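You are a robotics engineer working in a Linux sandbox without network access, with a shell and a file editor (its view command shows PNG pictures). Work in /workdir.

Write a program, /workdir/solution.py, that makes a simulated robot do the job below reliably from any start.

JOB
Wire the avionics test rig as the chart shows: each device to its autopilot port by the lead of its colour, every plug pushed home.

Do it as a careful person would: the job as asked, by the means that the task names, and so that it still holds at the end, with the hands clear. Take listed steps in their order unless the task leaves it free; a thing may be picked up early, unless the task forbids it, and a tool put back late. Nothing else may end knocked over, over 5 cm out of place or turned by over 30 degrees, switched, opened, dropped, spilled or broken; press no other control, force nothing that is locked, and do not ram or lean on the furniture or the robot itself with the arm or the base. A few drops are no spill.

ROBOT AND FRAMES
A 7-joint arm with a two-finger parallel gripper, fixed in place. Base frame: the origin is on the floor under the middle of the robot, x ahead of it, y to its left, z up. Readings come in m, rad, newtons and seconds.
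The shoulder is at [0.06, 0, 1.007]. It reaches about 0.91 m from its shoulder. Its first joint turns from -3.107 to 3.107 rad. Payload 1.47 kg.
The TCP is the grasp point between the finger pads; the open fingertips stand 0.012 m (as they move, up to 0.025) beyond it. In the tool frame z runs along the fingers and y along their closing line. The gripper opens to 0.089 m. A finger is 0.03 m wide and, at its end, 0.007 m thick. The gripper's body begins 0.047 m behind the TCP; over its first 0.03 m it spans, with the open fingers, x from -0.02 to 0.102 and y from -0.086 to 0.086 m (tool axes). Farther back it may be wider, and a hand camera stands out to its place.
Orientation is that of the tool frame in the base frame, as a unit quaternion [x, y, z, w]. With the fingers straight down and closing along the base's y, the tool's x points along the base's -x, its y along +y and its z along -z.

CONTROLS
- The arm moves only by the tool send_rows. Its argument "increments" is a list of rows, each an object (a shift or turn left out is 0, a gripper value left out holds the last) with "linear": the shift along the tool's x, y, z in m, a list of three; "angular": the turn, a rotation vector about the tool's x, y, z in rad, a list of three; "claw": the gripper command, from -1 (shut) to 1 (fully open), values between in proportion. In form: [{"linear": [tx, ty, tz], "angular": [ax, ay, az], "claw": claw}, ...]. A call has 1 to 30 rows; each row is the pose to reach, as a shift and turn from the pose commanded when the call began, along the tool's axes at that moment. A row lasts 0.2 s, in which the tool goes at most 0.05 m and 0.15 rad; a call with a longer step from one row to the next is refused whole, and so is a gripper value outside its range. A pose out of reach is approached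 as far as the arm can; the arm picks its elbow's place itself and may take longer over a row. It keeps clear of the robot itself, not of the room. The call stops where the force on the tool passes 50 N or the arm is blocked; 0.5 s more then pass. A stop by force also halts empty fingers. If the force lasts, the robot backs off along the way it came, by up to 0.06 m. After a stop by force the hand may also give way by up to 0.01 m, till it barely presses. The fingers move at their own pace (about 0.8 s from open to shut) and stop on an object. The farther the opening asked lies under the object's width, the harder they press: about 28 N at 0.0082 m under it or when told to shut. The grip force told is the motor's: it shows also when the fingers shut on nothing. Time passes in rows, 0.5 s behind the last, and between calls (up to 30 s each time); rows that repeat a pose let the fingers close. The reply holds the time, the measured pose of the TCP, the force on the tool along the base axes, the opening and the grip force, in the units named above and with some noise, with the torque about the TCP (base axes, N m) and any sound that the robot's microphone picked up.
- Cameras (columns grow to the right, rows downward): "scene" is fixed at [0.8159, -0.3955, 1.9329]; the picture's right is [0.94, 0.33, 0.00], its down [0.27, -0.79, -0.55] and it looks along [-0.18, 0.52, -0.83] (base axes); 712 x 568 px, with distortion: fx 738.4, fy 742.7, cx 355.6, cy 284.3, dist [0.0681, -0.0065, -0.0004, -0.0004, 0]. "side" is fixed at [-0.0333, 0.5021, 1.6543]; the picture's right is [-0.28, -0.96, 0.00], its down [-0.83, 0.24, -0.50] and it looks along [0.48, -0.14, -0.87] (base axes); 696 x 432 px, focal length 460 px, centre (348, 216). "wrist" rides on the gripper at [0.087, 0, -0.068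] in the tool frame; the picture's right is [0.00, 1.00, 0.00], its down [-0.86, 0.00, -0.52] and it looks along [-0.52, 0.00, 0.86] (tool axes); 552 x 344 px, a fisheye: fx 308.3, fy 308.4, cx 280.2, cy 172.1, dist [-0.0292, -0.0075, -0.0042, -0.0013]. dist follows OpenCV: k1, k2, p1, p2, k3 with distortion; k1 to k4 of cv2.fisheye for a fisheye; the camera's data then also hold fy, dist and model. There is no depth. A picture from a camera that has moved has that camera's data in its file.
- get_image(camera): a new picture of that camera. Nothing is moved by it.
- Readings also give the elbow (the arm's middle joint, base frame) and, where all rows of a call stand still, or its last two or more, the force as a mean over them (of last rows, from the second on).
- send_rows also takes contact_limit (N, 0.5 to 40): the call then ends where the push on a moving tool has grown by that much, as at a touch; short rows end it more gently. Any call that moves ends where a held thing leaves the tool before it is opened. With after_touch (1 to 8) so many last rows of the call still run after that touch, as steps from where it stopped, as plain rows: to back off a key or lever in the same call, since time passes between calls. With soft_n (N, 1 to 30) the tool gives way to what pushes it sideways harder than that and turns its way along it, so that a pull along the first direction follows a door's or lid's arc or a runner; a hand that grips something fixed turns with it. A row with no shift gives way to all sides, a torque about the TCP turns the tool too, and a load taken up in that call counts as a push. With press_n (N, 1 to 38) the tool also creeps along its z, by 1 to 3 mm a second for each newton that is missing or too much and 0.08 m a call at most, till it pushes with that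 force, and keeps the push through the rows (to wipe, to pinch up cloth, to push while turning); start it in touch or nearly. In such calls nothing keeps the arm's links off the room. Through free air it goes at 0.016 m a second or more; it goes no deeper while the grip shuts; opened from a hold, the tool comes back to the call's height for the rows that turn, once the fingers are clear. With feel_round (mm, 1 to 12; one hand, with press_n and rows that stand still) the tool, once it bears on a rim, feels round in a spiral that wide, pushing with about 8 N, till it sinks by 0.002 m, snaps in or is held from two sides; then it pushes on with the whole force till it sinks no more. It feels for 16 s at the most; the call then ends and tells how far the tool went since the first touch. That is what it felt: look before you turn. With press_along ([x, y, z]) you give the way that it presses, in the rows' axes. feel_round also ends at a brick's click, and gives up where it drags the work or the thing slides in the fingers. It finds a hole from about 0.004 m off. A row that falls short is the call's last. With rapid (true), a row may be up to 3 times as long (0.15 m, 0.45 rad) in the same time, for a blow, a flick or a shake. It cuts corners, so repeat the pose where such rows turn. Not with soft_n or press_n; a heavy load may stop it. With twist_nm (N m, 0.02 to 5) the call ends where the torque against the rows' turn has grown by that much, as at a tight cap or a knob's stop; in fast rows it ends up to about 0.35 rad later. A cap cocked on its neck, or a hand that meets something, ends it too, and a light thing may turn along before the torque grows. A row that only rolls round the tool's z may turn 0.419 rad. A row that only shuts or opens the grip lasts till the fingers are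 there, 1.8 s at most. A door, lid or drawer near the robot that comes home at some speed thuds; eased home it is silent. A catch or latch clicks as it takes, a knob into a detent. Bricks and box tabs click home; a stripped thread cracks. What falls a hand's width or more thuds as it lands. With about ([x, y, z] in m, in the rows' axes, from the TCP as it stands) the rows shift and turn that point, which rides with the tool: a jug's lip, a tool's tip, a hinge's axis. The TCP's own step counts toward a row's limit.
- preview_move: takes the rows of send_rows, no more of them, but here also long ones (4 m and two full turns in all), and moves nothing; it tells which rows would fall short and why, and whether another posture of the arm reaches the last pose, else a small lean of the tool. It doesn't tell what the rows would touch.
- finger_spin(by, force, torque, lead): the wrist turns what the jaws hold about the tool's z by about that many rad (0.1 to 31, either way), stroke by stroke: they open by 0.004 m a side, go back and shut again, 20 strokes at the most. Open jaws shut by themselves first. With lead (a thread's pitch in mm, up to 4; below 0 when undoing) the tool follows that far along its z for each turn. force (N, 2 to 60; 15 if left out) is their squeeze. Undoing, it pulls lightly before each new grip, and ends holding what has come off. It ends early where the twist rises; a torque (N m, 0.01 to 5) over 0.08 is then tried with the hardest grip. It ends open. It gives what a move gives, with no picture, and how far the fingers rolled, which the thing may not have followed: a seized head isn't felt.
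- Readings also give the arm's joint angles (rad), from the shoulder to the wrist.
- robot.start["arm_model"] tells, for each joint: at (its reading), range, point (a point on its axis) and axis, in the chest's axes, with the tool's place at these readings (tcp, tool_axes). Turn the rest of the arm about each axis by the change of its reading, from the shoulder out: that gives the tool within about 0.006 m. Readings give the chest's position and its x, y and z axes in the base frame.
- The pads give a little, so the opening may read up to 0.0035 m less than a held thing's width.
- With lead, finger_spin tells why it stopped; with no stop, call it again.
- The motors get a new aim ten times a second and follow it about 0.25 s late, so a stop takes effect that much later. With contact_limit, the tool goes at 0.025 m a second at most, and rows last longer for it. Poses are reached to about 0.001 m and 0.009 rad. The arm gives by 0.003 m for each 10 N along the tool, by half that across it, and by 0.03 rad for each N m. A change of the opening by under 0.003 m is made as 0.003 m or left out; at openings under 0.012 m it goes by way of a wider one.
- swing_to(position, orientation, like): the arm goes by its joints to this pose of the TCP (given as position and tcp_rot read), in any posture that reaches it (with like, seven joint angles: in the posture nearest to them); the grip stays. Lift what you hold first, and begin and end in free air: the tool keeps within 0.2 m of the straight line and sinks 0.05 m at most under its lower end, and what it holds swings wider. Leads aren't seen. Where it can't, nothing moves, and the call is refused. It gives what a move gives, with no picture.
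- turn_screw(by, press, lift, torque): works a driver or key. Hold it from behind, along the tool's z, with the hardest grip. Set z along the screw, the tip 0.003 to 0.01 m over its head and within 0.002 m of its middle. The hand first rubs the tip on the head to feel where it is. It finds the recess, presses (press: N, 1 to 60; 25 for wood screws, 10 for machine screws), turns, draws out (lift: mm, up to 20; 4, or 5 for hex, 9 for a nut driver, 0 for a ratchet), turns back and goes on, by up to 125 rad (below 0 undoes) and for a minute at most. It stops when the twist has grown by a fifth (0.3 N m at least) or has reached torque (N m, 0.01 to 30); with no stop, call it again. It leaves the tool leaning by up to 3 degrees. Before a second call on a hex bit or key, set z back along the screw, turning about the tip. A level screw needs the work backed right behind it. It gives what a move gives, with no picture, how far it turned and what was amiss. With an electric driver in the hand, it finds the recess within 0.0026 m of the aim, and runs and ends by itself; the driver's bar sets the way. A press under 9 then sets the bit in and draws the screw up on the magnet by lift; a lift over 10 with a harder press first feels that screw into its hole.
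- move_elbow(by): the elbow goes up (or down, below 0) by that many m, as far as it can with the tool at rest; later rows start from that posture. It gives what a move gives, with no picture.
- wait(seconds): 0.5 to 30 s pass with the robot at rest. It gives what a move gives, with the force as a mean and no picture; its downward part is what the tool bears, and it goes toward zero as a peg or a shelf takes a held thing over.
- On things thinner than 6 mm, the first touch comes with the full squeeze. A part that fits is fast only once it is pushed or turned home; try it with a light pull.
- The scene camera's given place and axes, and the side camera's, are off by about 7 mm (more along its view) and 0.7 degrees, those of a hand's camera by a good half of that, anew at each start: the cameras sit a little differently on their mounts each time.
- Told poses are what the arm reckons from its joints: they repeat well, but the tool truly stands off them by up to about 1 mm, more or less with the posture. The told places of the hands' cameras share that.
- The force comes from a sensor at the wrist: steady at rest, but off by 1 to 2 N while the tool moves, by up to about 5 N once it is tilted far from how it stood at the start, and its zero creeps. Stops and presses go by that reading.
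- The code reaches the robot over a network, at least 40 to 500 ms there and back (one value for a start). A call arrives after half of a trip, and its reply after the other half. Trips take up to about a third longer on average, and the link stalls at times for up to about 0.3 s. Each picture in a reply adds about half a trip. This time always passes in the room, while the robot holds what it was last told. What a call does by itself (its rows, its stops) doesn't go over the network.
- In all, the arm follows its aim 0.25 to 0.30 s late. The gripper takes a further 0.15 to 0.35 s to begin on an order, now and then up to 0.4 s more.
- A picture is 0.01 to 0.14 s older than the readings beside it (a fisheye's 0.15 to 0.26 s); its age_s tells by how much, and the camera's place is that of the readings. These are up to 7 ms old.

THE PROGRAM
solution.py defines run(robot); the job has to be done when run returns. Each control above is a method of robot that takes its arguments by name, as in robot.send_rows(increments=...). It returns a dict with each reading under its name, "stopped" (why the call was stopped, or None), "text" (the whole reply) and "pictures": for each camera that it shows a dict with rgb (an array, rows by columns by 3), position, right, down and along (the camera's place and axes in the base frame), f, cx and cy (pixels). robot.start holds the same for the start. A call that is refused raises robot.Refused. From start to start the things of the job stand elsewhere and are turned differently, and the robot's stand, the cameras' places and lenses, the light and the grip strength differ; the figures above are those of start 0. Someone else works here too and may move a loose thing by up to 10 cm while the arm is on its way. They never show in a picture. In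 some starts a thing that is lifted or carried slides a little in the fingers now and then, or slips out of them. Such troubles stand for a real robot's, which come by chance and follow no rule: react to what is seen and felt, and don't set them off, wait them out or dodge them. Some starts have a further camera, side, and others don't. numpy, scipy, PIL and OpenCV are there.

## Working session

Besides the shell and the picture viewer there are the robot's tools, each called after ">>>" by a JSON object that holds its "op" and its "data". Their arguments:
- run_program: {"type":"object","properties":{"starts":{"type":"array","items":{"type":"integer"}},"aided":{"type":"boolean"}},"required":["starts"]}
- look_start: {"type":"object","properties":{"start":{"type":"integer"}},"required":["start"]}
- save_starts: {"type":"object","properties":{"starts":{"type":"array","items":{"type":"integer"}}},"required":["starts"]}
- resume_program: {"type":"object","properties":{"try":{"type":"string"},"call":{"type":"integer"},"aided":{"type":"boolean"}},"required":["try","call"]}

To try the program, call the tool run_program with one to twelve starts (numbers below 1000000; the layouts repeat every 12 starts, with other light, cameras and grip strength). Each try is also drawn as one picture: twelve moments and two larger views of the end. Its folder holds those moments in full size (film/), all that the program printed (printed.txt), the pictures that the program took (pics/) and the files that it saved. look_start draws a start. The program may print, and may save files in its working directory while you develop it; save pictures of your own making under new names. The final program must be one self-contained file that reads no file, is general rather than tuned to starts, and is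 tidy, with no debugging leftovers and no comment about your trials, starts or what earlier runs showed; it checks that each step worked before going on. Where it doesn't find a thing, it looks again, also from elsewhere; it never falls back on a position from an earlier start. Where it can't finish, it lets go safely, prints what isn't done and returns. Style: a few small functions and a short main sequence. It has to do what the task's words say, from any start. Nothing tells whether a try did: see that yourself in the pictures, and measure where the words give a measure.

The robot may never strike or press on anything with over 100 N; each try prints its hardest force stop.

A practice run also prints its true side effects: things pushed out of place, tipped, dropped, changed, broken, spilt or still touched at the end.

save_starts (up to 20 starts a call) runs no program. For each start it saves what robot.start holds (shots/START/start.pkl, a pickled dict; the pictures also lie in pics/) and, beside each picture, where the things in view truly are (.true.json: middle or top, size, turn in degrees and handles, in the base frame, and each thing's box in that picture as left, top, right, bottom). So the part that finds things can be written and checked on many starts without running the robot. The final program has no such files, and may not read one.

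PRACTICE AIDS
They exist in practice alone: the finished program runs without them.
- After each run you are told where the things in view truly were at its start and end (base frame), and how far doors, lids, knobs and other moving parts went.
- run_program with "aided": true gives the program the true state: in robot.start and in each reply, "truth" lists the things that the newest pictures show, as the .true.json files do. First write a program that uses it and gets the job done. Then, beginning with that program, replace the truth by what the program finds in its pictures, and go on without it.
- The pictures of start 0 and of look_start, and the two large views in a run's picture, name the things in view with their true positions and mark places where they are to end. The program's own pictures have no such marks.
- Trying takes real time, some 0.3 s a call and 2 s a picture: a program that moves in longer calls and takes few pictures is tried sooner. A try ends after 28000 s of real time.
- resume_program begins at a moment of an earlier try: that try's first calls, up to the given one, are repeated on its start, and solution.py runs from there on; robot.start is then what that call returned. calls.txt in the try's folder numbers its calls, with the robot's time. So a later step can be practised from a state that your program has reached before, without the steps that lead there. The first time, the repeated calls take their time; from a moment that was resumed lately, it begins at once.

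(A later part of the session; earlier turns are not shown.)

View /workdir/tmp/a.png

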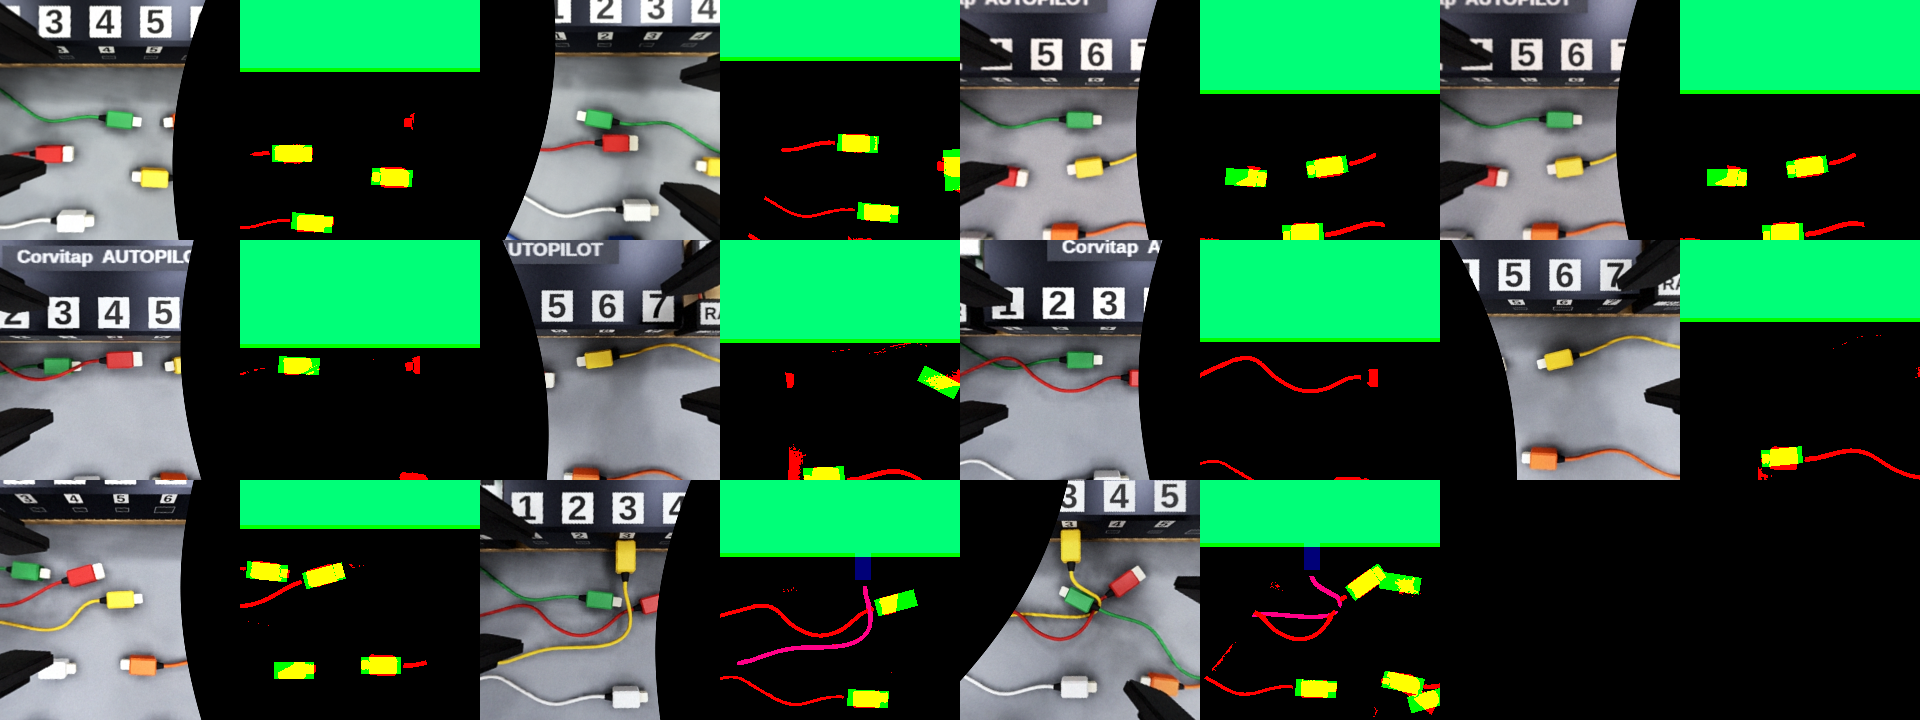

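```bash
cd /workdir && cat dev/sol.py
```

```text
"""Wires the avionics test rig: each device to its autopilot port by the lead of its colour.

All planning is in the rig's frame: the origin is on the table under the mouth of port 4, x points
into the rig, y to the left and z up. A hand pose is (x, y, z, yaw, tilt); yaw is the way a held
plug points, and the fingers are tilted that way.
"""
from collections import namedtuple
from functools import lru_cache

import cv2
import numpy as np
from numpy.lib.stride_tricks import sliding_window_view
from scipy.ndimage import gaussian_filter1d
from scipy.optimize import least_squares
from scipy.spatial.transform import Rotation

DEG = np.pi / 180
CHART = {"orange": ("AILERON", "1"), "yellow": ("ELEVATOR", "3"), "purple": ("RUDDER", "2"),
         "white": ("MOTOR", "5"), "blue": ("RADIO", "4"), "green": ("COMPASS", "7"), "red": ("POWER", "6")}
HUES = {"red": 358, "orange": 24, "yellow": 54, "green": 138, "blue": 215, "purple": 275}

# The rig, the leads and the fingers, in m.
DEVICES = {"AILERON": 0.33, "ELEVATOR": 0.275, "RUDDER": 0.22, "MOTOR": 0.165,
           "RADIO": -0.165, "COMPASS": -0.23, "POWER": -0.305}
PORTS = {str(n): 0.036 * (4 - n) for n in range(1, 8)}
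SOCKETS = {**DEVICES, **PORTS}
LABELS = [((0.0125, y, 0.0503), (0.0083, 0.024)) for y in DEVICES.values()] + \
         [((0.0168, y, 0.0553), (0.0115, 0.0115)) for y in PORTS.values()]
RIG_BOXES = [((-0.005, -0.385, 0), (0.2, 0.385, 0.009)), ((-0.001, -0.335, 0), (0.2, 0.36, 0.057))]
TABLE_HEIGHT, HOLE_HEIGHT, WORK_DEPTH = 0.73, 0.031, 0.235
PLUG_AXIS, TIP_LENGTH = 0.0065, 0.009
FINGER_LENGTH, FINGER_HALF_WIDTH, FULL_OPENING = 0.025, 0.015, 0.0889
LEAD_LENGTH, CARRY_HEIGHT, REACH = 0.36, 0.052, 0.635
LOOK_TILT, GRIP_TILT = 15 * DEG, 6 * DEG
CELL, YAWS = 0.001, np.arange(-180, 180, 3) * DEG

Plug = namedtuple("Plug", "colour x y yaw score")
Grip = namedtuple("Grip", "plug pose")


class Failed(Exception):
    """A step did not work."""


def heading(yaw):
    return np.array([np.cos(yaw), np.sin(yaw), 0.0])


def spin(yaw):
    return Rotation.from_euler("z", yaw).as_matrix()


def wrap(angle):
    return (angle + np.pi) % (2 * np.pi) - np.pi


def grid(xs, ys, z):
    return np.stack(np.broadcast_arrays(xs[:, None], ys[None, :], z), -1)


STENCIL = grid(np.arange(-30, 31) * CELL, np.arange(-30, 31) * CELL, 0)


def plug_size(colour):
    """Half the length and half the width of a plug's body."""
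    return (0.014, 0.009) if colour == "red" else (0.013, 0.008)


# ---------------------------------------------------------------- seeing

class View:
    """A picture with its camera placed in the rig's frame (x, y, z, yaw in the base frame)."""

    def __init__(self, picture, frame, mount=np.zeros(6)):
        self.picture = picture
        axes = Rotation.from_matrix(np.column_stack([picture[k] for k in ("right", "down", "along")]))
        self.place = spin(-frame[3]) @ (picture["position"] + axes.apply(mount[:3]) - frame[:3])
        self.axes = spin(-frame[3]) @ (axes * Rotation.from_rotvec(mount[3:])).as_matrix()

    def project(self, points):
        p, q = self.picture, (np.asarray(points) - self.place) @ self.axes
        k = p.get("dist", np.zeros(5))
        off = np.hypot(q[..., 0], q[..., 1]) + 1e-12
        angle = np.minimum(np.arctan2(off, q[..., 2]), 1.3)
        if p.get("model") == "fisheye":
            radius = angle * np.polyval([k[3], k[2], k[1], k[0], 1], angle ** 2)
        else:
            r = np.tan(np.minimum(angle, 1.0))
            radius = r * np.polyval([k[4], k[1], k[0], 1], r ** 2)
        return q[..., :2] * (radius / off)[..., None] * (p["f"], p.get("fy", p["f"])) + (p["cx"], p["cy"])

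    def sample(self, points):
        """The colours at a grid of points, and which of the points are in the picture."""
        rgb, uv = self.picture["rgb"], self.project(points).astype(np.float32)
        inside = ((uv > 1) & (uv < np.array(rgb.shape[1::-1]) - 2)).all(-1)
        return cv2.remap(rgb.astype(np.float32), uv[..., 0], uv[..., 1], cv2.INTER_LINEAR), inside

    def hidden(self, points, boxes):
        """Which points lie in or behind one of the boxes."""
        hit, ray = np.zeros(points.shape[:-1], bool), points - self.place + 1e-9
        for box in boxes:
            a, b = ((np.array(corner) - self.place) / ray for corner in box)
            hit |= np.minimum(a, b).max(-1) < np.minimum(np.maximum(a, b).min(-1), 1)
        return hit


def match_rig(picture, frame, yaws, xs, ys, step=0.003):
    """Searches for the row of white labels; gives how well it matches, and the rig's frame."""
    fine = grid(np.arange(-0.009, 0.045, 0.001), np.arange(-0.345, 0.366, 0.001), 0)
    white, known = np.zeros(fine.shape[:2]), abs(fine[..., 1]) < 0.13
    for centre, half in LABELS:
        gap = abs(fine[..., :2] - centre[:2]) - half
        white[gap.max(-1) < 0] = 1
        known |= (gap[..., 1] < 0.005) & (fine[..., 0] < 0.026)
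    pattern, known = (cv2.resize(np.float32(a), None, fx=0.001 / step, fy=0.001 / step, interpolation=cv2.INTER_AREA)
                      for a in ((white - white[known].mean()) * known, known))
    view, best = View(picture, frame), (0, frame)
    for yaw in yaws:
        points = grid(np.arange(*xs, step), np.arange(*ys, step), 0.052) @ spin(yaw).T
        flat = view.sample(points)[0].min(2)
        mean, square = (cv2.matchTemplate(a, known, cv2.TM_CCORR) / known.sum() for a in (flat, flat ** 2))
        score = cv2.matchTemplate(flat, pattern, cv2.TM_CCORR) / np.sqrt(
            (square - mean ** 2 + 200) * known.sum() * (pattern ** 2).sum())
        at = np.unravel_index(score.argmax(), score.shape)
        if score[at] > best[0]:
            origin = points[at] + spin(yaw) @ (0.008, 0.344, -0.052)
            best = (score[at], np.r_[frame[:3] + spin(frame[3]) @ origin, frame[3] + yaw])
    return best


def find_label(view, centre, half, slack, step=0.0002):
    """The pixel of a label's middle, from its four edges; None where it is not plainly seen."""
    spans = [np.arange(-h - slack - 0.002, h + slack + 0.002, step) for h in half]
    rgb, inside = view.sample(grid(*spans, 0) + centre)
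    ray = view.place - centre
    if not inside.all() or ray[2] / (ray @ ray) < 2.5:
        return None
    found, shifts = np.array(centre), np.arange(-slack, slack, 0.00005)
    for axis in (0, 1):
        band = np.compress(abs(spans[1 - axis]) < 0.8 * half[1 - axis], rgb.min(2), 1 - axis)
        profile = np.percentile(band, 80, 1 - axis)
        slope = gaussian_filter1d(profile / profile.max(), 3, order=1) / step
        rise, fall = (side * np.interp(shifts - side * half[axis], spans[axis], slope) for side in (1, -1))
        best = np.argmax(rise + fall)
        if min(rise[best], fall[best]) < 100 or best in (0, len(shifts) - 1):
            return None
        found[axis] += shifts[best]
    return view.project(found)


def fit_rig(pictures, frame, mount, spread, slack):
    """Refines the rig's frame and the camera's mount, within their spread, so that the labels fit."""
    start = state = np.r_[frame, mount]
    for slack in (slack, 0.002):
        seen = []
        for picture in pictures:
            view = View(picture, state[:4], state[4:])
            pairs = [(centre, find_label(view, centre, half, slack)) for centre, half in LABELS]
            pairs = [pair for pair in pairs if pair[1] is not None]
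            if pairs:
                seen.append((picture, *map(np.array, zip(*pairs))))
        if sum(len(pixels) for _, _, pixels in seen) < 2 * len(pictures):
            raise Failed("the rig's labels are not where they were")

        def misfit(change):
            s = start + change * spread
            errors = [View(picture, s[:4], s[4:]).project(centres) - pixels for picture, centres, pixels in seen]
            return np.r_[np.concatenate(errors).ravel() / 0.4, change]

        state = start + least_squares(misfit, (state - start) / spread, loss="soft_l1").x * spread
    return state[:4], state[4:]


def colour_maps(view, points, boxes):
    """For a grid of points: how much each looks like each lead's colour, and like black."""
    rgb, seen = view.sample(points)
    seen &= ~view.hidden(points, boxes)
    table = np.percentile(rgb[seen & (points[..., 0] > -WORK_DEPTH)], 60, axis=0).astype(np.float32)
    hue, saturation, value = cv2.split(cv2.cvtColor(rgb / table, cv2.COLOR_RGB2HSV))
    vivid = np.clip((saturation - 0.2) / 0.2, 0, 1) * (value > 0.4) * seen
    nearest = np.argmin([abs(wrap((hue - h) * DEG)) for h in HUES.values()], 0)
    maps = {colour: vivid * (nearest == n) for n, colour in enumerate(HUES)}
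    grey = np.where(seen & (value > 0.7) & (saturation < 0.2), 100 * (rgb / table).min(2), 100)
    ground = cv2.medianBlur(np.uint8(grey.clip(0, 255)), 61).astype(np.float32)
    headroom = np.clip(0.7 * (25500 / table.max() - ground), 4, 25)
    maps["white"] = np.clip((grey - ground) / headroom, 0, 1) * (grey != 100) * (value > 0.9)
    maps["black"] = np.clip((0.65 - value) / 0.35, 0, 1) * seen
    return maps


def patch(points, x, y, yaw, along, across):
    """How much of each grid cell lies in a rectangle, given by its spans along and across a heading."""
    u, v, _ = np.moveaxis((points - (x, y, 0)) @ spin(yaw), -1, 0)
    margin = np.minimum(np.minimum(u - along[0], along[1] - u), np.minimum(v - across[0], across[1] - v))
    return np.clip(margin / CELL + 0.5, 0, 1)


@lru_cache(None)
def plug_patterns(colour):
    """For each yaw, weights for the maps of the colour, white and black: a plug's body, pale tip and strain relief."""
    (length, width), patterns = plug_size(colour), []
    for yaw in YAWS:
        body, around, tip, relief = (patch(STENCIL, 0, 0, yaw, along, (-side, side)) for along, side in (
            ((-length, length), width), ((-length - 0.005, length + 0.005), width + 0.005),
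            ((length, length + TIP_LENGTH), 0.005), ((-length - 0.006, -length), 0.003)))
        around = (around - body) * (1 - tip * (colour == "white"))
        body, around, tip, relief = (a / a.sum() for a in (body, around, tip, relief))
        patterns.append(np.stack([body - 0.8 * around, 0.25 * tip, 0.4 * (relief - tip)]).ravel())
    return np.float32(patterns)


def find_plugs(maps, points, colour):
    """The plugs of one colour in the maps, the plainest first."""
    layers = np.pad(np.float32([maps[colour], maps["white"], maps["black"]]), ((0, 0), (38, 38), (38, 38)))
    mass, plugs = cv2.GaussianBlur(np.float32(maps[colour]), (0, 0), 5), []
    while mass.max() > 0.35 and len(plugs) < 25:
        i, j = np.unravel_index(mass.argmax(), mass.shape)
        windows = sliding_window_view(layers[:, i:i + 77, j:j + 77], (3, 61, 61)).reshape(17 * 17, -1)
        scores = plug_patterns(colour) @ windows.T
        n, di, dj = np.unravel_index(scores.argmax(), (len(YAWS), 17, 17))
        x, y = points[i, j, :2] + (np.array([di, dj]) - 8) * CELL
        plugs.append(Plug(colour, x, y, YAWS[n], scores.max()))
        cv2.circle(mass, (int(j), int(i)), 20, 0, -1)
    return distinct(plugs)


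def distinct(plugs):
    """The plain ones of the plugs, each only once."""
    kept = []
    for plug in sorted(plugs, key=lambda p: -p.score):
        if plug.score > 0.8 and all(k.colour != plug.colour or apart(k, plug) > 0.02 for k in kept):
            kept.append(plug)
    return kept


def apart(a, b):
    return np.hypot(a.x - b.x, a.y - b.y)


class Table:
    """What one picture shows of the table: a map of each colour, and the loose plugs."""

    def __init__(self, view, xs, ys, seated):
        self.view, self.seated = view, set(seated)
        self.points = grid(np.arange(*xs, CELL), np.arange(*ys, CELL), PLUG_AXIS)
        sockets = [((-0.036, SOCKETS[s] - 0.011, 0.022), (0, SOCKETS[s] + 0.011, 0.039)) for s in seated]
        self.maps = colour_maps(view, self.points, RIG_BOXES + sockets)
        self.plugs = [plug for colour in CHART if not self.seated.issuperset(CHART[colour])
                      for plug in find_plugs(self.maps, self.points, colour)]

    def patch(self, plug, along, across):
        return patch(self.points, plug.x, plug.y, plug.yaw, along, across)

    def clutter(self, plug):
        """Maps of what may be in the way at a plug: tall things, low things, cords of begun leads, and all cords."""
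        x, y = self.points[..., 0], self.points[..., 1]
        low, tall = ((x > box[0][0]) & (y > box[0][1]) & (y < box[1][1]) for box in RIG_BOXES)
        for socket in self.seated:
            tall |= (x > -0.028) & (abs(y - SOCKETS[socket]) < 0.008)
        for other in self.plugs:
            if other.colour != plug.colour or apart(other, plug) > 0.015:
                low |= self.patch(other, (-0.018, 0.023), (-0.0085, 0.0085)) > 0.5
        cords = {colour: self.maps[colour] > 0.6 for colour in CHART if colour != plug.colour}
        if "white" in cords:
            cords["white"] &= self.patch(plug, (0.009, 0.027), (-0.01, 0.01)) == 0
        raised = [cord for colour, cord in cords.items() if self.seated.intersection(CHART[colour])]
        return tall, low, np.any(raised + [np.zeros_like(low)], 0), np.any(list(cords.values()), 0)

    def crowding(self, plug, yaw):
        """For each point, how crowded the plug would be if it lay there at this yaw."""
        tall, low, raised, cords = self.clutter(plug)
        tall = cv2.dilate(np.uint8(tall), np.ones((41, 41))) | (self.points[..., 0] < -WORK_DEPTH)
        room, bed = (patch(STENCIL, 0, 0, yaw, (-0.026, 0.024), (-side, side)) for side in (0.024, 0.011))
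        cost = cv2.filter2D(np.float32(tall | low | raised), -1, room) + 0.5 * cv2.filter2D(np.float32(cords), -1, bed)
        return cv2.GaussianBlur(cost, (0, 0), 5)


# ---------------------------------------------------------------- moving

class Hand:
    """Moves the tool through poses given in the rig's frame."""

    def __init__(self, robot, frame):
        self.robot, self.frame, self.mount = robot, frame, np.zeros(6)
        self.shoulder = np.array(robot.start["chest position"]) + (0.06, 0, 0)
        self.read(robot.start)

    def read(self, reply, path=()):
        """Takes in a reply, and keeps track of the pose that the arm was last told, which its rows start from."""
        self.reply = reply
        position, turn = self.aim = np.array(reply["position"]), Rotation.from_quat(reply["tcp_rot"])
        if path and "row's line" in str(reply["stopped"]):
            line = np.concatenate([np.linspace(a[0], b[0], 20) for a, b in zip(path, path[1:])])
            nearest = np.linalg.norm(line - position, axis=1).argmin()
            self.aim = line[nearest], path[nearest // 20][1]
        elif path and not reply["stopped"] and np.linalg.norm(position - path[-1][0]) < 0.0015:
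            slip = (path[-1][1].inv() * turn).as_rotvec()
            self.aim = 0.7 * path[-1][0] + 0.3 * position, path[-1][1] * Rotation.from_rotvec(0.3 * slip)
        return reply

    def to_base(self, pose):
        return (self.frame[:3] + spin(self.frame[3]) @ pose[:3],
< truncated lines 304-332 >
...])]
        self.read(self.robot.swing_to(position=position.tolist(), orientation=turn.as_quat().tolist(), like=like))

    def go(self, *poses, opening=None, step=0.04, rest=0, **limits):
        """Goes straight from pose to pose; tells whether a touch stopped it on the way."""
        path = [self.pose]
        for pose in map(self.unwound, poses):
            gap = pose - path[-1]
            count = int(max(np.linalg.norm(gap[:3]) / step, np.linalg.norm(gap[3:]) / 0.12)) + 1
            path += list(np.linspace(path[-1], pose, count + 1)[1:])
        path = [self.to_base(pose) for pose in path[1:] + path[-1:] * rest]
        claw = {} if opening is None else {"claw": 2 * opening / FULL_OPENING - 1}
        while path:
            part, back = path[:30], self.aim[1].inv()
            rows = [{"linear": back.apply(position - self.aim[0]).tolist(),
                     "angular": (back * turn).as_rotvec().tolist(), **claw} for position, turn in part]
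            stopped = self.read(self.robot.send_rows(increments=rows, **limits), [self.aim] + part)["stopped"]
            if stopped and "left the tool" in stopped:
                path = path[np.argmin([np.linalg.norm(position - self.aim[0]) for position, _ in part]):]
            elif stopped:
                return True
            elif np.linalg.norm(part[-1][0] - self.aim[0]) > 0.006:
                raise Failed("a pose is out of the arm's reach")
            else:
                path = path[30:]
        return False

    def lift(self, height, **options):
        return self.go(self.pose + (0, 0, height, 0, 0), **options)

    def jaws(self, opening):
        """Opens or shuts the fingers; gives the opening that they reach."""
        for _ in range(2):
            reply = self.robot.send_rows(increments=[{"claw": 2 * opening / FULL_OPENING - 1}])
            if not self.read(reply, [self.aim] * 2)["stopped"]:
                break
        return reply["gripper_width"]

    def picture(self):
        return self.robot.get_image(camera="wrist")["pictures"]["wrist"]

    def look(self):
        return View(self.picture(), self.frame, self.mount)


def finger_reach(tilt):
    """How far the fingers' ends stand ahead of the TCP, and under it."""
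    return (FINGER_LENGTH * np.sin(tilt) + FINGER_HALF_WIDTH * np.cos(tilt),
            FINGER_LENGTH * np.cos(tilt) + FINGER_HALF_WIDTH * np.sin(tilt))


def carrying(grip, x, y, z, yaw):
    """The hand pose that puts the middle of the held plug at this place and yaw."""
    plug, turn = grip.plug, yaw - grip.plug.yaw
    place = (x, y, z) + spin(turn) @ (grip.pose[:3] - (plug.x, plug.y, PLUG_AXIS))
    return np.r_[place, grip.pose[3] + turn, grip.pose[4]]


def carried(grip, pose):
    """Where the middle of the held plug is, and its yaw, at this hand pose."""
    yaw = grip.plug.yaw + pose[3] - grip.pose[3]
    return (*(pose - carrying(grip, 0, 0, 0, yaw))[:3], yaw)


# ---------------------------------------------------------------- the job

def locate_rig(robot):
    """Finds the rig in a fixed camera's picture, then measures it, and the hand camera's mount, from near by."""
    table = np.array([0, 0, TABLE_HEIGHT, 0])
    score, frame = match_rig(robot.start["pictures"]["scene"], table, np.arange(-90, 91, 1.5) * DEG, (0.25, 1), (-0.8, 0.8))
    hand = Hand(robot, frame)
    hand.swing(-0.07, 0, 0.26, 0, LOOK_TILT)
    pictures = [hand.picture()]
    score, frame = match_rig(pictures[0], frame, np.arange(-3, 3.1, 0.5) * DEG, (-0.06, 0.1), (-0.4, 0.42), 0.002)
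    hand.frame, _ = fit_rig(pictures, frame, hand.mount, np.r_[[0.01] * 4, [1e-6] * 6], 0.005)
    for x, y, yaw, tilt in ((-0.07, 0.22, 0, 10), (-0.04, 0.1, -90, 15), (-0.07, 0, 0, 0), (-0.08, 0, 0, 35),
                            (-0.04, -0.1, 90, 15), (-0.07, -0.2, 0, 15)):
        hand.swing(x, y, 0.11, yaw * DEG, tilt * DEG)
        pictures.append(hand.picture())
    spread = np.r_[[0.01] * 4, [0.004] * 3, [0.007] * 3]
    for slack in (0.007, 0.004):
        hand.frame, hand.mount = fit_rig(pictures, hand.frame, hand.mount, spread, slack)
    return hand


def open_sockets(colour, seated):
    return sorted((socket for socket in CHART[colour] if socket not in seated), key=SOCKETS.get)


def survey(hand, seated):
    """Looks over the table from the middle, and from the sides if need be; gives the first view and the loose plugs."""
    wanted = [c for c in CHART if len(open_sockets(c, seated)) == 1] or [c for c in CHART if open_sockets(c, seated)]
    tables, plugs = [], []
    for y in (0, 0.25, -0.25):
        hand.swing(-0.14, y, 0.3, 0, LOOK_TILT)
        if hand.reply["gripper_width"] < 0.08:
            hand.jaws(FULL_OPENING)
        tables.append(Table(hand.look(), (-0.25, 0.06), (max(y - 0.49, -0.49), min(y + 0.49, 0.49)), seated))
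        plugs = distinct(plugs + tables[-1].plugs)
        if all(sum(p.colour == c and p.score > 0.95 for p in plugs) >= len(open_sockets(c, seated)) for c in wanted):
            break
    return tables[0], plugs


def choose(plugs, seated, setbacks):
    """The next plug, its socket and the lead's other loose plug.

    A begun lead is finished first. Else the lead nearest to the rig is begun, at the end that draws it along.
    """
    options = []
    for colour in CHART:
        sockets = open_sockets(colour, seated)
        ends = sorted([p for p in plugs if p.colour == colour][:len(sockets)], key=lambda p: p.y)
        if ends:
            first = 0 if np.mean([p.y for p in ends]) > np.mean([SOCKETS[s] for s in sockets]) else -1
            plug = ends.pop(first)
            cost = 0.3 * (2 * len(sockets) - len(ends)) - plug.x + 0.1 * setbacks[colour]
            options.append((cost, plug, sockets[first], ends[0] if ends else None))
    if not options:
        raise Failed("no loose plug is in sight")
    return min(options)[1:]


def inspect(hand, plug, seated):
    """Looks at a plug from straight above; gives the plug and the table round it."""
    hand.swing(*(plug.x, plug.y, 0.1) - 0.06 * heading(plug.yaw), plug.yaw, LOOK_TILT)
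    table = Table(hand.look(), plug.x + np.array([-0.12, 0.12]), plug.y + np.array([-0.12, 0.12]), seated)
    near = [p for p in table.plugs if p.colour == plug.colour and apart(p, plug) < 0.025]
    if not near:
        raise Failed(f"the {plug.colour} plug is not where it was")
    return near[0], table


def plan_grasp(table, plug):
    """The least crowded way to take a plug: its cost, whether by the ends, and how far off the middle to come down.

    Fingers that come down before or behind a plug and then slide along it sweep crossing cords away.
    """
    tall, low, raised, cords = table.clutter(plug)

    def area(things, along, across):
        return table.patch(plug, along, across)[things].sum()

    options = []
    for off in np.arange(-0.048, 0.049, 0.008):
        landing, swept = (off - 0.023, off + 0.011), (min(off, 0) - 0.023, max(off, 0) + 0.011)
        cost = area(tall, swept, (-0.04, 0.04)) + area(low, swept, (-0.021, 0.021)) + 150 * abs(off)
        cost += area(raised, landing, (-0.022, 0.022)) + area(cords, landing, (-0.009, 0.009))
        options.append((cost, False, off))
    for off in np.arange(-0.009, 0.01, 0.003):
        across = (off - 0.017, off + 0.017)
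        cost = area(tall, (-0.044, 0.044), across) + area(raised, (-0.027, 0.027), across) + 300 * abs(off) + 25
        cost += sum(area(low & (table.points[..., 0] < -0.006), along, across) for along in ((-0.026, -0.012), (0.012, 0.026)))
        options.append((cost + area(cords, (-0.027, 0.027), (-0.007, 0.007)), True, off))
    return min(options)


def close_on(hand, plug, landing, pose, width):
    """Comes down at one pose, slides to the other, and shuts the fingers on a plug of this width."""
    hand.go(landing + (0, 0, 0.055, 0, 0), opening=width + 0.01, rest=4)
    hand.go(landing + (0, 0, 0.025, 0, 0))
    if hand.go(landing, pose, step=0.005, contact_limit=3) and np.linalg.norm((hand.pose - pose)[:3]) > 0.0035:
        raise Failed(f"something is in the way at the {plug.colour} plug")
    if abs(hand.jaws(0) - width) > 0.0018:
        raise Failed(f"the {plug.colour} plug does not lie right in the fingers")
    return Grip(plug, np.r_[pose[:2], hand.pose[2], pose[3:]])


def take_by_sides(hand, plug, off, socket):
    """Takes a plug with its front standing clear of the fingers, which are tilted as much as the reach needs."""
    length, width = plug_size(plug.colour)
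    for tilt in np.arange(GRIP_TILT, 36 * DEG, 2 * DEG):
        front, under = finger_reach(tilt)
        height = under + np.clip(0.009 - 2 * FINGER_HALF_WIDTH * np.sin(tilt), 0.001, 0.0045)
        pose = np.r_[(plug.x, plug.y, height) + (length - 0.004 - front) * heading(plug.yaw), plug.yaw, tilt]
        seated = carrying(Grip(plug, pose), -length, SOCKETS[socket], HOLE_HEIGHT, 0)
        if max(hand.stretch(pose), hand.stretch(seated)) < REACH:
            break
    return close_on(hand, plug, pose + np.r_[off * heading(plug.yaw), 0, 0], pose, 2 * width)


def take_by_ends(hand, plug, off):
    """Takes a plug by the ends of its body, over its tip and its cord."""
    across = plug.yaw + np.pi / 2
    height = FINGER_LENGTH + (0.0115 if plug.colour == "red" else 0.0102)
    pose = np.r_[(plug.x, plug.y, height) + off * heading(across), wrap(2 * across) / 2, 0]
    return close_on(hand, plug, pose, pose, 2 * plug_size(plug.colour)[0])


def let_go(hand):
    """Opens the fingers a little and lifts them clear."""
    hand.jaws(min(hand.reply["gripper_width"] + 0.008, FULL_OPENING))
    x, y, z, yaw, tilt = hand.pose
    hand.go((x, y, max(z, 0.11), yaw, tilt), (min(x, -0.06), y, max(z, 0.15), yaw, tilt), step=0.025)


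def set_down(hand, grip, table):
    """Lays the held plug on a free place near by, without stretching a lead that is plugged in."""
    x, y, z, yaw = carried(grip, hand.pose)
    xs, ys = table.points[..., 0], table.points[..., 1]
    cost = table.crowding(grip.plug, yaw) + 400 * np.hypot(xs - x, ys - y)
    for socket in table.seated.intersection(CHART[grip.plug.colour]):
        cost += 1e4 * (np.hypot(xs, ys - SOCKETS[socket]) - max(0.28, np.hypot(x, y - SOCKETS[socket]))).clip(0)
    goal = table.points[np.unravel_index(cost.argmin(), cost.shape)]
    height = max(z, 0.022)
    hand.go(carrying(grip, x, y, height, yaw), carrying(grip, *goal[:2], height, yaw), step=0.012)
    hand.go(carrying(grip, *goal, yaw), step=0.005, contact_limit=3)


def plan_pull(hand, grip, socket, other, table):
    """The lane to draw a lead along, and how far, so that its other plug comes to lie free."""
    plug, goal = grip.plug, SOCKETS[socket]
    if other is None:
        return float(np.clip(plug.x, -0.19, -0.08)), goal
    side, options = np.sign(goal - other.y), []
    crowding = table.crowding(other, -side * np.pi / 2)
    for lane in np.arange(-0.205, -0.044, 0.01):
        for far in side * np.arange(side * goal, 0.37, 0.03):
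            if hand.stretch(carrying(grip, lane, far, CARRY_HEIGHT, side * np.pi / 2)) > REACH and far != goal:
                break
            trailing = np.array([other.x, other.y])
            for point in np.r_[np.linspace((lane, plug.y), (lane, far), 25), np.linspace((lane, far), (-0.11, goal + side * 0.05), 10)]:
                gap = np.linalg.norm(point - trailing)
                trailing += (point - trailing) * max(0, 1 - LEAD_LENGTH / gap)
            i, j = np.clip((trailing - table.points[0, 0, :2]) / CELL, 0, np.array(crowding.shape) - 1).astype(int)
            options.append((crowding[i, j] + 1000 * abs(lane - plug.x) + 150 * abs(far - goal), lane, far))
    return min(options)[1:]


def carry(hand, grip, socket, lane, far):
    """Draws the lead along the table and brings the held plug before its socket."""
    plug, goal = grip.plug, SOCKETS[socket]
    before = -plug_size(plug.colour)[0] - TIP_LENGTH - 0.012
    hand.go(carrying(grip, plug.x, plug.y, 0.025, plug.yaw), carrying(grip, lane, plug.y, CARRY_HEIGHT, plug.yaw), step=0.015)
    yaw = plug.yaw if abs(far - goal) > 0.01 else plug.yaw / 2
    if hand.go(carrying(grip, lane, far, CARRY_HEIGHT, yaw), step=0.01, contact_limit=6):
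        raise Failed(f"the {plug.colour} lead is caught")
    hand.go(carrying(grip, min(lane, -0.06), goal, CARRY_HEIGHT, 0), carrying(grip, before, goal, HOLE_HEIGHT + 0.015, 0),
            carrying(grip, before, goal, HOLE_HEIGHT, 0), step=0.015, rest=2)


def insert(hand, grip, socket):
    """Pushes the held plug in till it snaps, trying round the measured place if it meets the socket's face."""
    colour = grip.plug.colour
    if hand.reply["gripper_width"] < 0.01:
        raise Failed(f"the {colour} plug has slipped out")
    frame, _ = fit_rig([hand.picture()], hand.frame, hand.mount, np.r_[[0.002] * 3, [1e-6] * 7], 0.004)
    mouth = spin(-frame[3]) @ (frame - hand.frame)[:3] + (-plug_size(colour)[0] - TIP_LENGTH, SOCKETS[socket], HOLE_HEIGHT)
    for y, z in ((0, 0), (0, 2), (1.5, 1), (-1.5, 1), (0, -2), (0, 4)):
        touch = carrying(grip, *mouth + (0, y / 1000, z / 1000), 0)
        hand.go(touch - (0.005, 0, 0, 0, 0), step=0.01)
        for force in (24, 36):
            hand.go(touch + (0.012 + force / 2500, 0, 0, 0, 0), step=0.002, contact_limit=force)
            if "snap" in str(hand.reply.get("heard")):
                return
            if hand.pose[0] < touch[0] + 0.003:
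                break
        hand.go(touch - (0.005, 0, 0, 0, 0), step=0.01)
    hand.go(touch - (0.015, 0, 0, 0, 0), step=0.01)
    raise Failed(f"the {colour} plug does not go into {socket}")


def plug_one(hand, seated, setbacks):
    """Plugs in one more plug, or moves one to where it can be taken."""
    overview, plugs = survey(hand, seated)
    plug, socket, other = choose(plugs, seated, setbacks)
    setbacks[plug.colour] += 1
    plug, table = inspect(hand, plug, seated)
    cost, by_ends, off = plan_grasp(table, plug)
    if cost > 50 * setbacks[plug.colour]:
        raise Failed(f"the {plug.colour} plug is hemmed in")
    if by_ends:
        set_down(hand, take_by_ends(hand, plug, off), table)
        setbacks[plug.colour] -= 0.9
        return
    grip = take_by_sides(hand, plug, off, socket)
    try:
        carry(hand, grip, socket, *plan_pull(hand, grip, socket, other, overview))
        insert(hand, grip, socket)
    except Failed:
        set_down(hand, grip, overview)
        raise
    seated.add(socket)
    setbacks[plug.colour] = 0


def run(robot):
    hand, seated, setbacks, failures = locate_rig(robot), set(), dict.fromkeys(CHART, 0), 0
    for _ in range(26):
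        if len(seated) == len(SOCKETS) or failures > 4:
            break
        try:
            plug_one(hand, seated, setbacks)
        except (Failed, robot.Refused) as trouble:
            print(trouble)
            failures += 1
        let_go(hand)
    survey(hand, seated)
    print("Not done:", [s for s in SOCKETS if s not in seated])
```

```bash
cd /workdir && cat dev/hook.py && cat dev/show.py && ls runs dev tmp
```

```text
# ======== dev logging ========
import pickle as _pk, traceback as _tb, time as _tm, copy as _cp
_LOG = []
_HAND = [None]
class _Robot:
    def __init__(s, r): s._r = r; s.start = r.start; s.Refused = r.Refused; s.n = 0
    def __getattr__(s, name):
        f = getattr(s._r, name)
        def call(**kw):
            try:
                rep = f(**kw)
            except Exception as e:
                _LOG.append(('refused', name, kw, str(e))); raise
            s.n += 1
            h = _HAND[0]
            _LOG.append(('call', name, {k: v for k, v in kw.items() if k != 'increments'}, {k: v for k, v in rep.items() if k != 'text'},
                         None if h is None else (h.frame.copy(), h.mount.copy()), s.n))
            return rep
        return call
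def _small(a):
    if isinstance(a, (Hand, View, Table, _Robot)): return None
    if isinstance(a, np.ndarray): return a.copy() if a.size < 100 else None
    if isinstance(a, dict): return None if ('rgb' in a or 'seen' in a) else {k: _small(v) for k, v in a.items()}
    if hasattr(a, '_fields'): return {k: _small(v) for k, v in a._asdict().items()}
    if isinstance(a, (list, tuple)): return [_small(x) for x in a]
    return _cp.copy(a)
def _trace(name):
    f = globals().get(name)
    if f is None: return
    def g(*a, **k):
        _LOG.append(('in', name, _small(a)))
        try: r = f(*a, **k)
        except Exception as e:
            _LOG.append(('err', name, str(e))); raise
        _LOG.append(('out', name, _small(r))); return r
    globals()[name] = g
for _n in 'match_rig fit_rig locate_rig survey choose inspect take_by_sides take_by_ends plan_pull set_down carry insert let_go put_down plan_grasp check_seated held_plug relocate read_chart'.split(): _trace(_n)
_init = Hand.__init__
def _i(s, *a, **k): _init(s, *a, **k); _HAND[0] = s
Hand.__init__ = _i
_run = run
def run(robot):
    t0 = _tm.time()
    try: _run(_Robot(robot))
    except Exception: print(_tb.format_exc()[-900:])
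    finally:
        _pk.dump(_LOG, open('log.pkl', 'wb'))
        print('real', round(_tm.time() - t0))
"""show.py RUN [from [to]] : one line per logged step"""
import sys,pickle; sys.path.insert(0,'/workdir/dev')
from sol import *
def load(run): return pickle.load(open(f'/workdir/runs/{run}/log.pkl','rb'))
def rigpose(rep,fr):
    x,y,z=(spin(-fr[3])@Rotation.from_quat(rep['tcp_rot']).as_matrix()).T
    return np.r_[1e3*spin(-fr[3])@(rep['position']-fr[:3]),np.arctan2(y[0],-y[1])/DEG,np.arctan2(x[2],-z[2])/DEG]
def fmt(a):
    if isinstance(a,dict):
        if 'score' in a: return '%s(%.0f,%.0f,%.0f°,%.2f)'%(a['colour'][0],a['x']*1e3,a['y']*1e3,a['yaw']/DEG,a['score'])
        return ' '.join(fmt(v) for v in a.values())
    if isinstance(a,(list,tuple)): return ' '.join(fmt(x) for x in a if x is not None)
    if isinstance(a,np.ndarray): return '['+' '.join('%.4f'%x for x in a.ravel())+']'
    if isinstance(a,(float,np.floating)): return '%.4f'%a
    if isinstance(a,set) or a is None: return ''
    return str(a)
if __name__=='__main__':
    log=load(sys.argv[1]); lo=int(sys.argv[2]) if len(sys.argv)>2 else 0; hi=int(sys.argv[3]) if len(sys.argv)>3 else 1e9
    n=0
    for e in log:
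        if e[0]=='call': n=e[5]
        if not lo<=n<=hi: continue
        if e[0]=='call':
            _,name,kw,r,fm,n=e
            if 'position' not in r: print(' ',n,'pic'); continue
            fr=fm[0]
            print(' ',n,'%.0fs'%r['time_s'],*['%.1f'%v for v in rigpose(r,fr)],'w%.1f'%(r['gripper_width']*1e3),'F',*['%.0f'%v for v in spin(-fr[3])@r['wrist_force']],'J3=%.1f'%r['joint angles'][2],
                  'lim%s'%kw['contact_limit'] if 'contact_limit' in kw else '',name if name!='send_rows' else '','STOP' if r['stopped'] else '',r.get('heard') or '','REACH' if any('reach' in k for k in r) else '')
        elif e[0]=='in':
            if e[1] not in('fit_rig','match_rig','choose','survey'): print('>',e[1],fmt(e[2]))
        elif e[0]=='out':
            if fmt(e[2]): print('<',e[1],fmt(e[2]))
        else: print('!',*e[1:2],e[-1])
dev:
base.py
core0.py
e1.py
e2.py
e3.py
e4.py
e5.py
hook.py
mont.py
show.py
sol.py
t1.py
t2.py
t3.py
t4.py
t5.py
t6.py
t7.py
vis0.py

runs:
002_start10
003_start3
004_start3
005_start3
006_start0
006_start1
006_start10
006_start11
006_start2
006_start4
006_start5
006_start6
006_start8
006_start9
007_start1
007_start3
007_start5
007_start8
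008_start3

tmp:
a.png
b.png
layouts.png
m0.png
m1.png
rigs.pkl
s3.pkl
```

```bash
cd /workdir && sed -n 295,340p dev/sol.py
```

```text
            self.aim = line[nearest], path[nearest // 20][1]
        elif path and not reply["stopped"] and np.linalg.norm(position - path[-1][0]) < 0.0015:
            slip = (path[-1][1].inv() * turn).as_rotvec()
            self.aim = 0.7 * path[-1][0] + 0.3 * position, path[-1][1] * Rotation.from_rotvec(0.3 * slip)
        return reply

    def to_base(self, pose):
        return (self.frame[:3] + spin(self.frame[3]) @ pose[:3],
                Rotation.from_euler("ZXY", [self.frame[3] + pose[3], np.pi, pose[4]]))

    def bearing(self, pose):
        x, y, _ = self.to_base(pose)[0] - self.shoulder
        return np.arctan2(y, x)

    def unwound(self, pose):
        """The same pose, with its yaw inside the range of the wrist."""
        ahead = self.bearing(pose) - self.frame[3]
        return np.r_[pose[:3], ahead + wrap(pose[3] - ahead), pose[4]]

    @property
    def pose(self):
        x, y, z = (spin(-self.frame[3]) @ Rotation.from_quat(self.reply["tcp_rot"]).as_matrix()).T
        place = spin(-self.frame[3]) @ (self.reply["position"] - self.frame[:3])
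        return self.unwound(np.r_[place, np.arctan2(y[0], -y[1]), np.arctan2(x[2], -z[2])])

    def stretch(self, pose):
        """How far the wrist's centre would be from the shoulder; the arm gives 0.649 m."""
        position, turn = self.to_base(pose)
        along = turn.apply((0, 0, 1))
        arm = position - 0.247 * along - self.shoulder
        return np.hypot(arm @ along, np.linalg.norm(np.cross(arm, along)) - 0.076)

    def swing(self, *pose):
        """Goes to a pose in free air, with the elbow up."""
        position, turn = self.to_base(pose)
        bearing = self.bearing(pose)
        like = [bearing, 0.1, 0, 2.1, 0, 0.8, wrap(bearing - self.frame[3] - pose[3])]
        self.read(self.robot.swing_to(position=position.tolist(), orientation=turn.as_quat().tolist(), like=like))

    def go(self, *poses, opening=None, step=0.04, rest=0, **limits):
        """Goes straight from pose to pose; tells whether a touch stopped it on the way."""
        path = [self.pose]
        for pose in map(self.unwound, poses):
            gap = pose - path[-1]
            count = int(max(np.linalg.norm(gap[:3]) / step, np.linalg.norm(gap[3:]) / 0.12)) + 1
            path += list(np.linspace(path[-1], pose, count + 1)[1:])
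```

```bash
cd /workdir && cat dev/sol.py dev/hook.py > solution.py && python -c "import solution"
```

```text
(no output)
```

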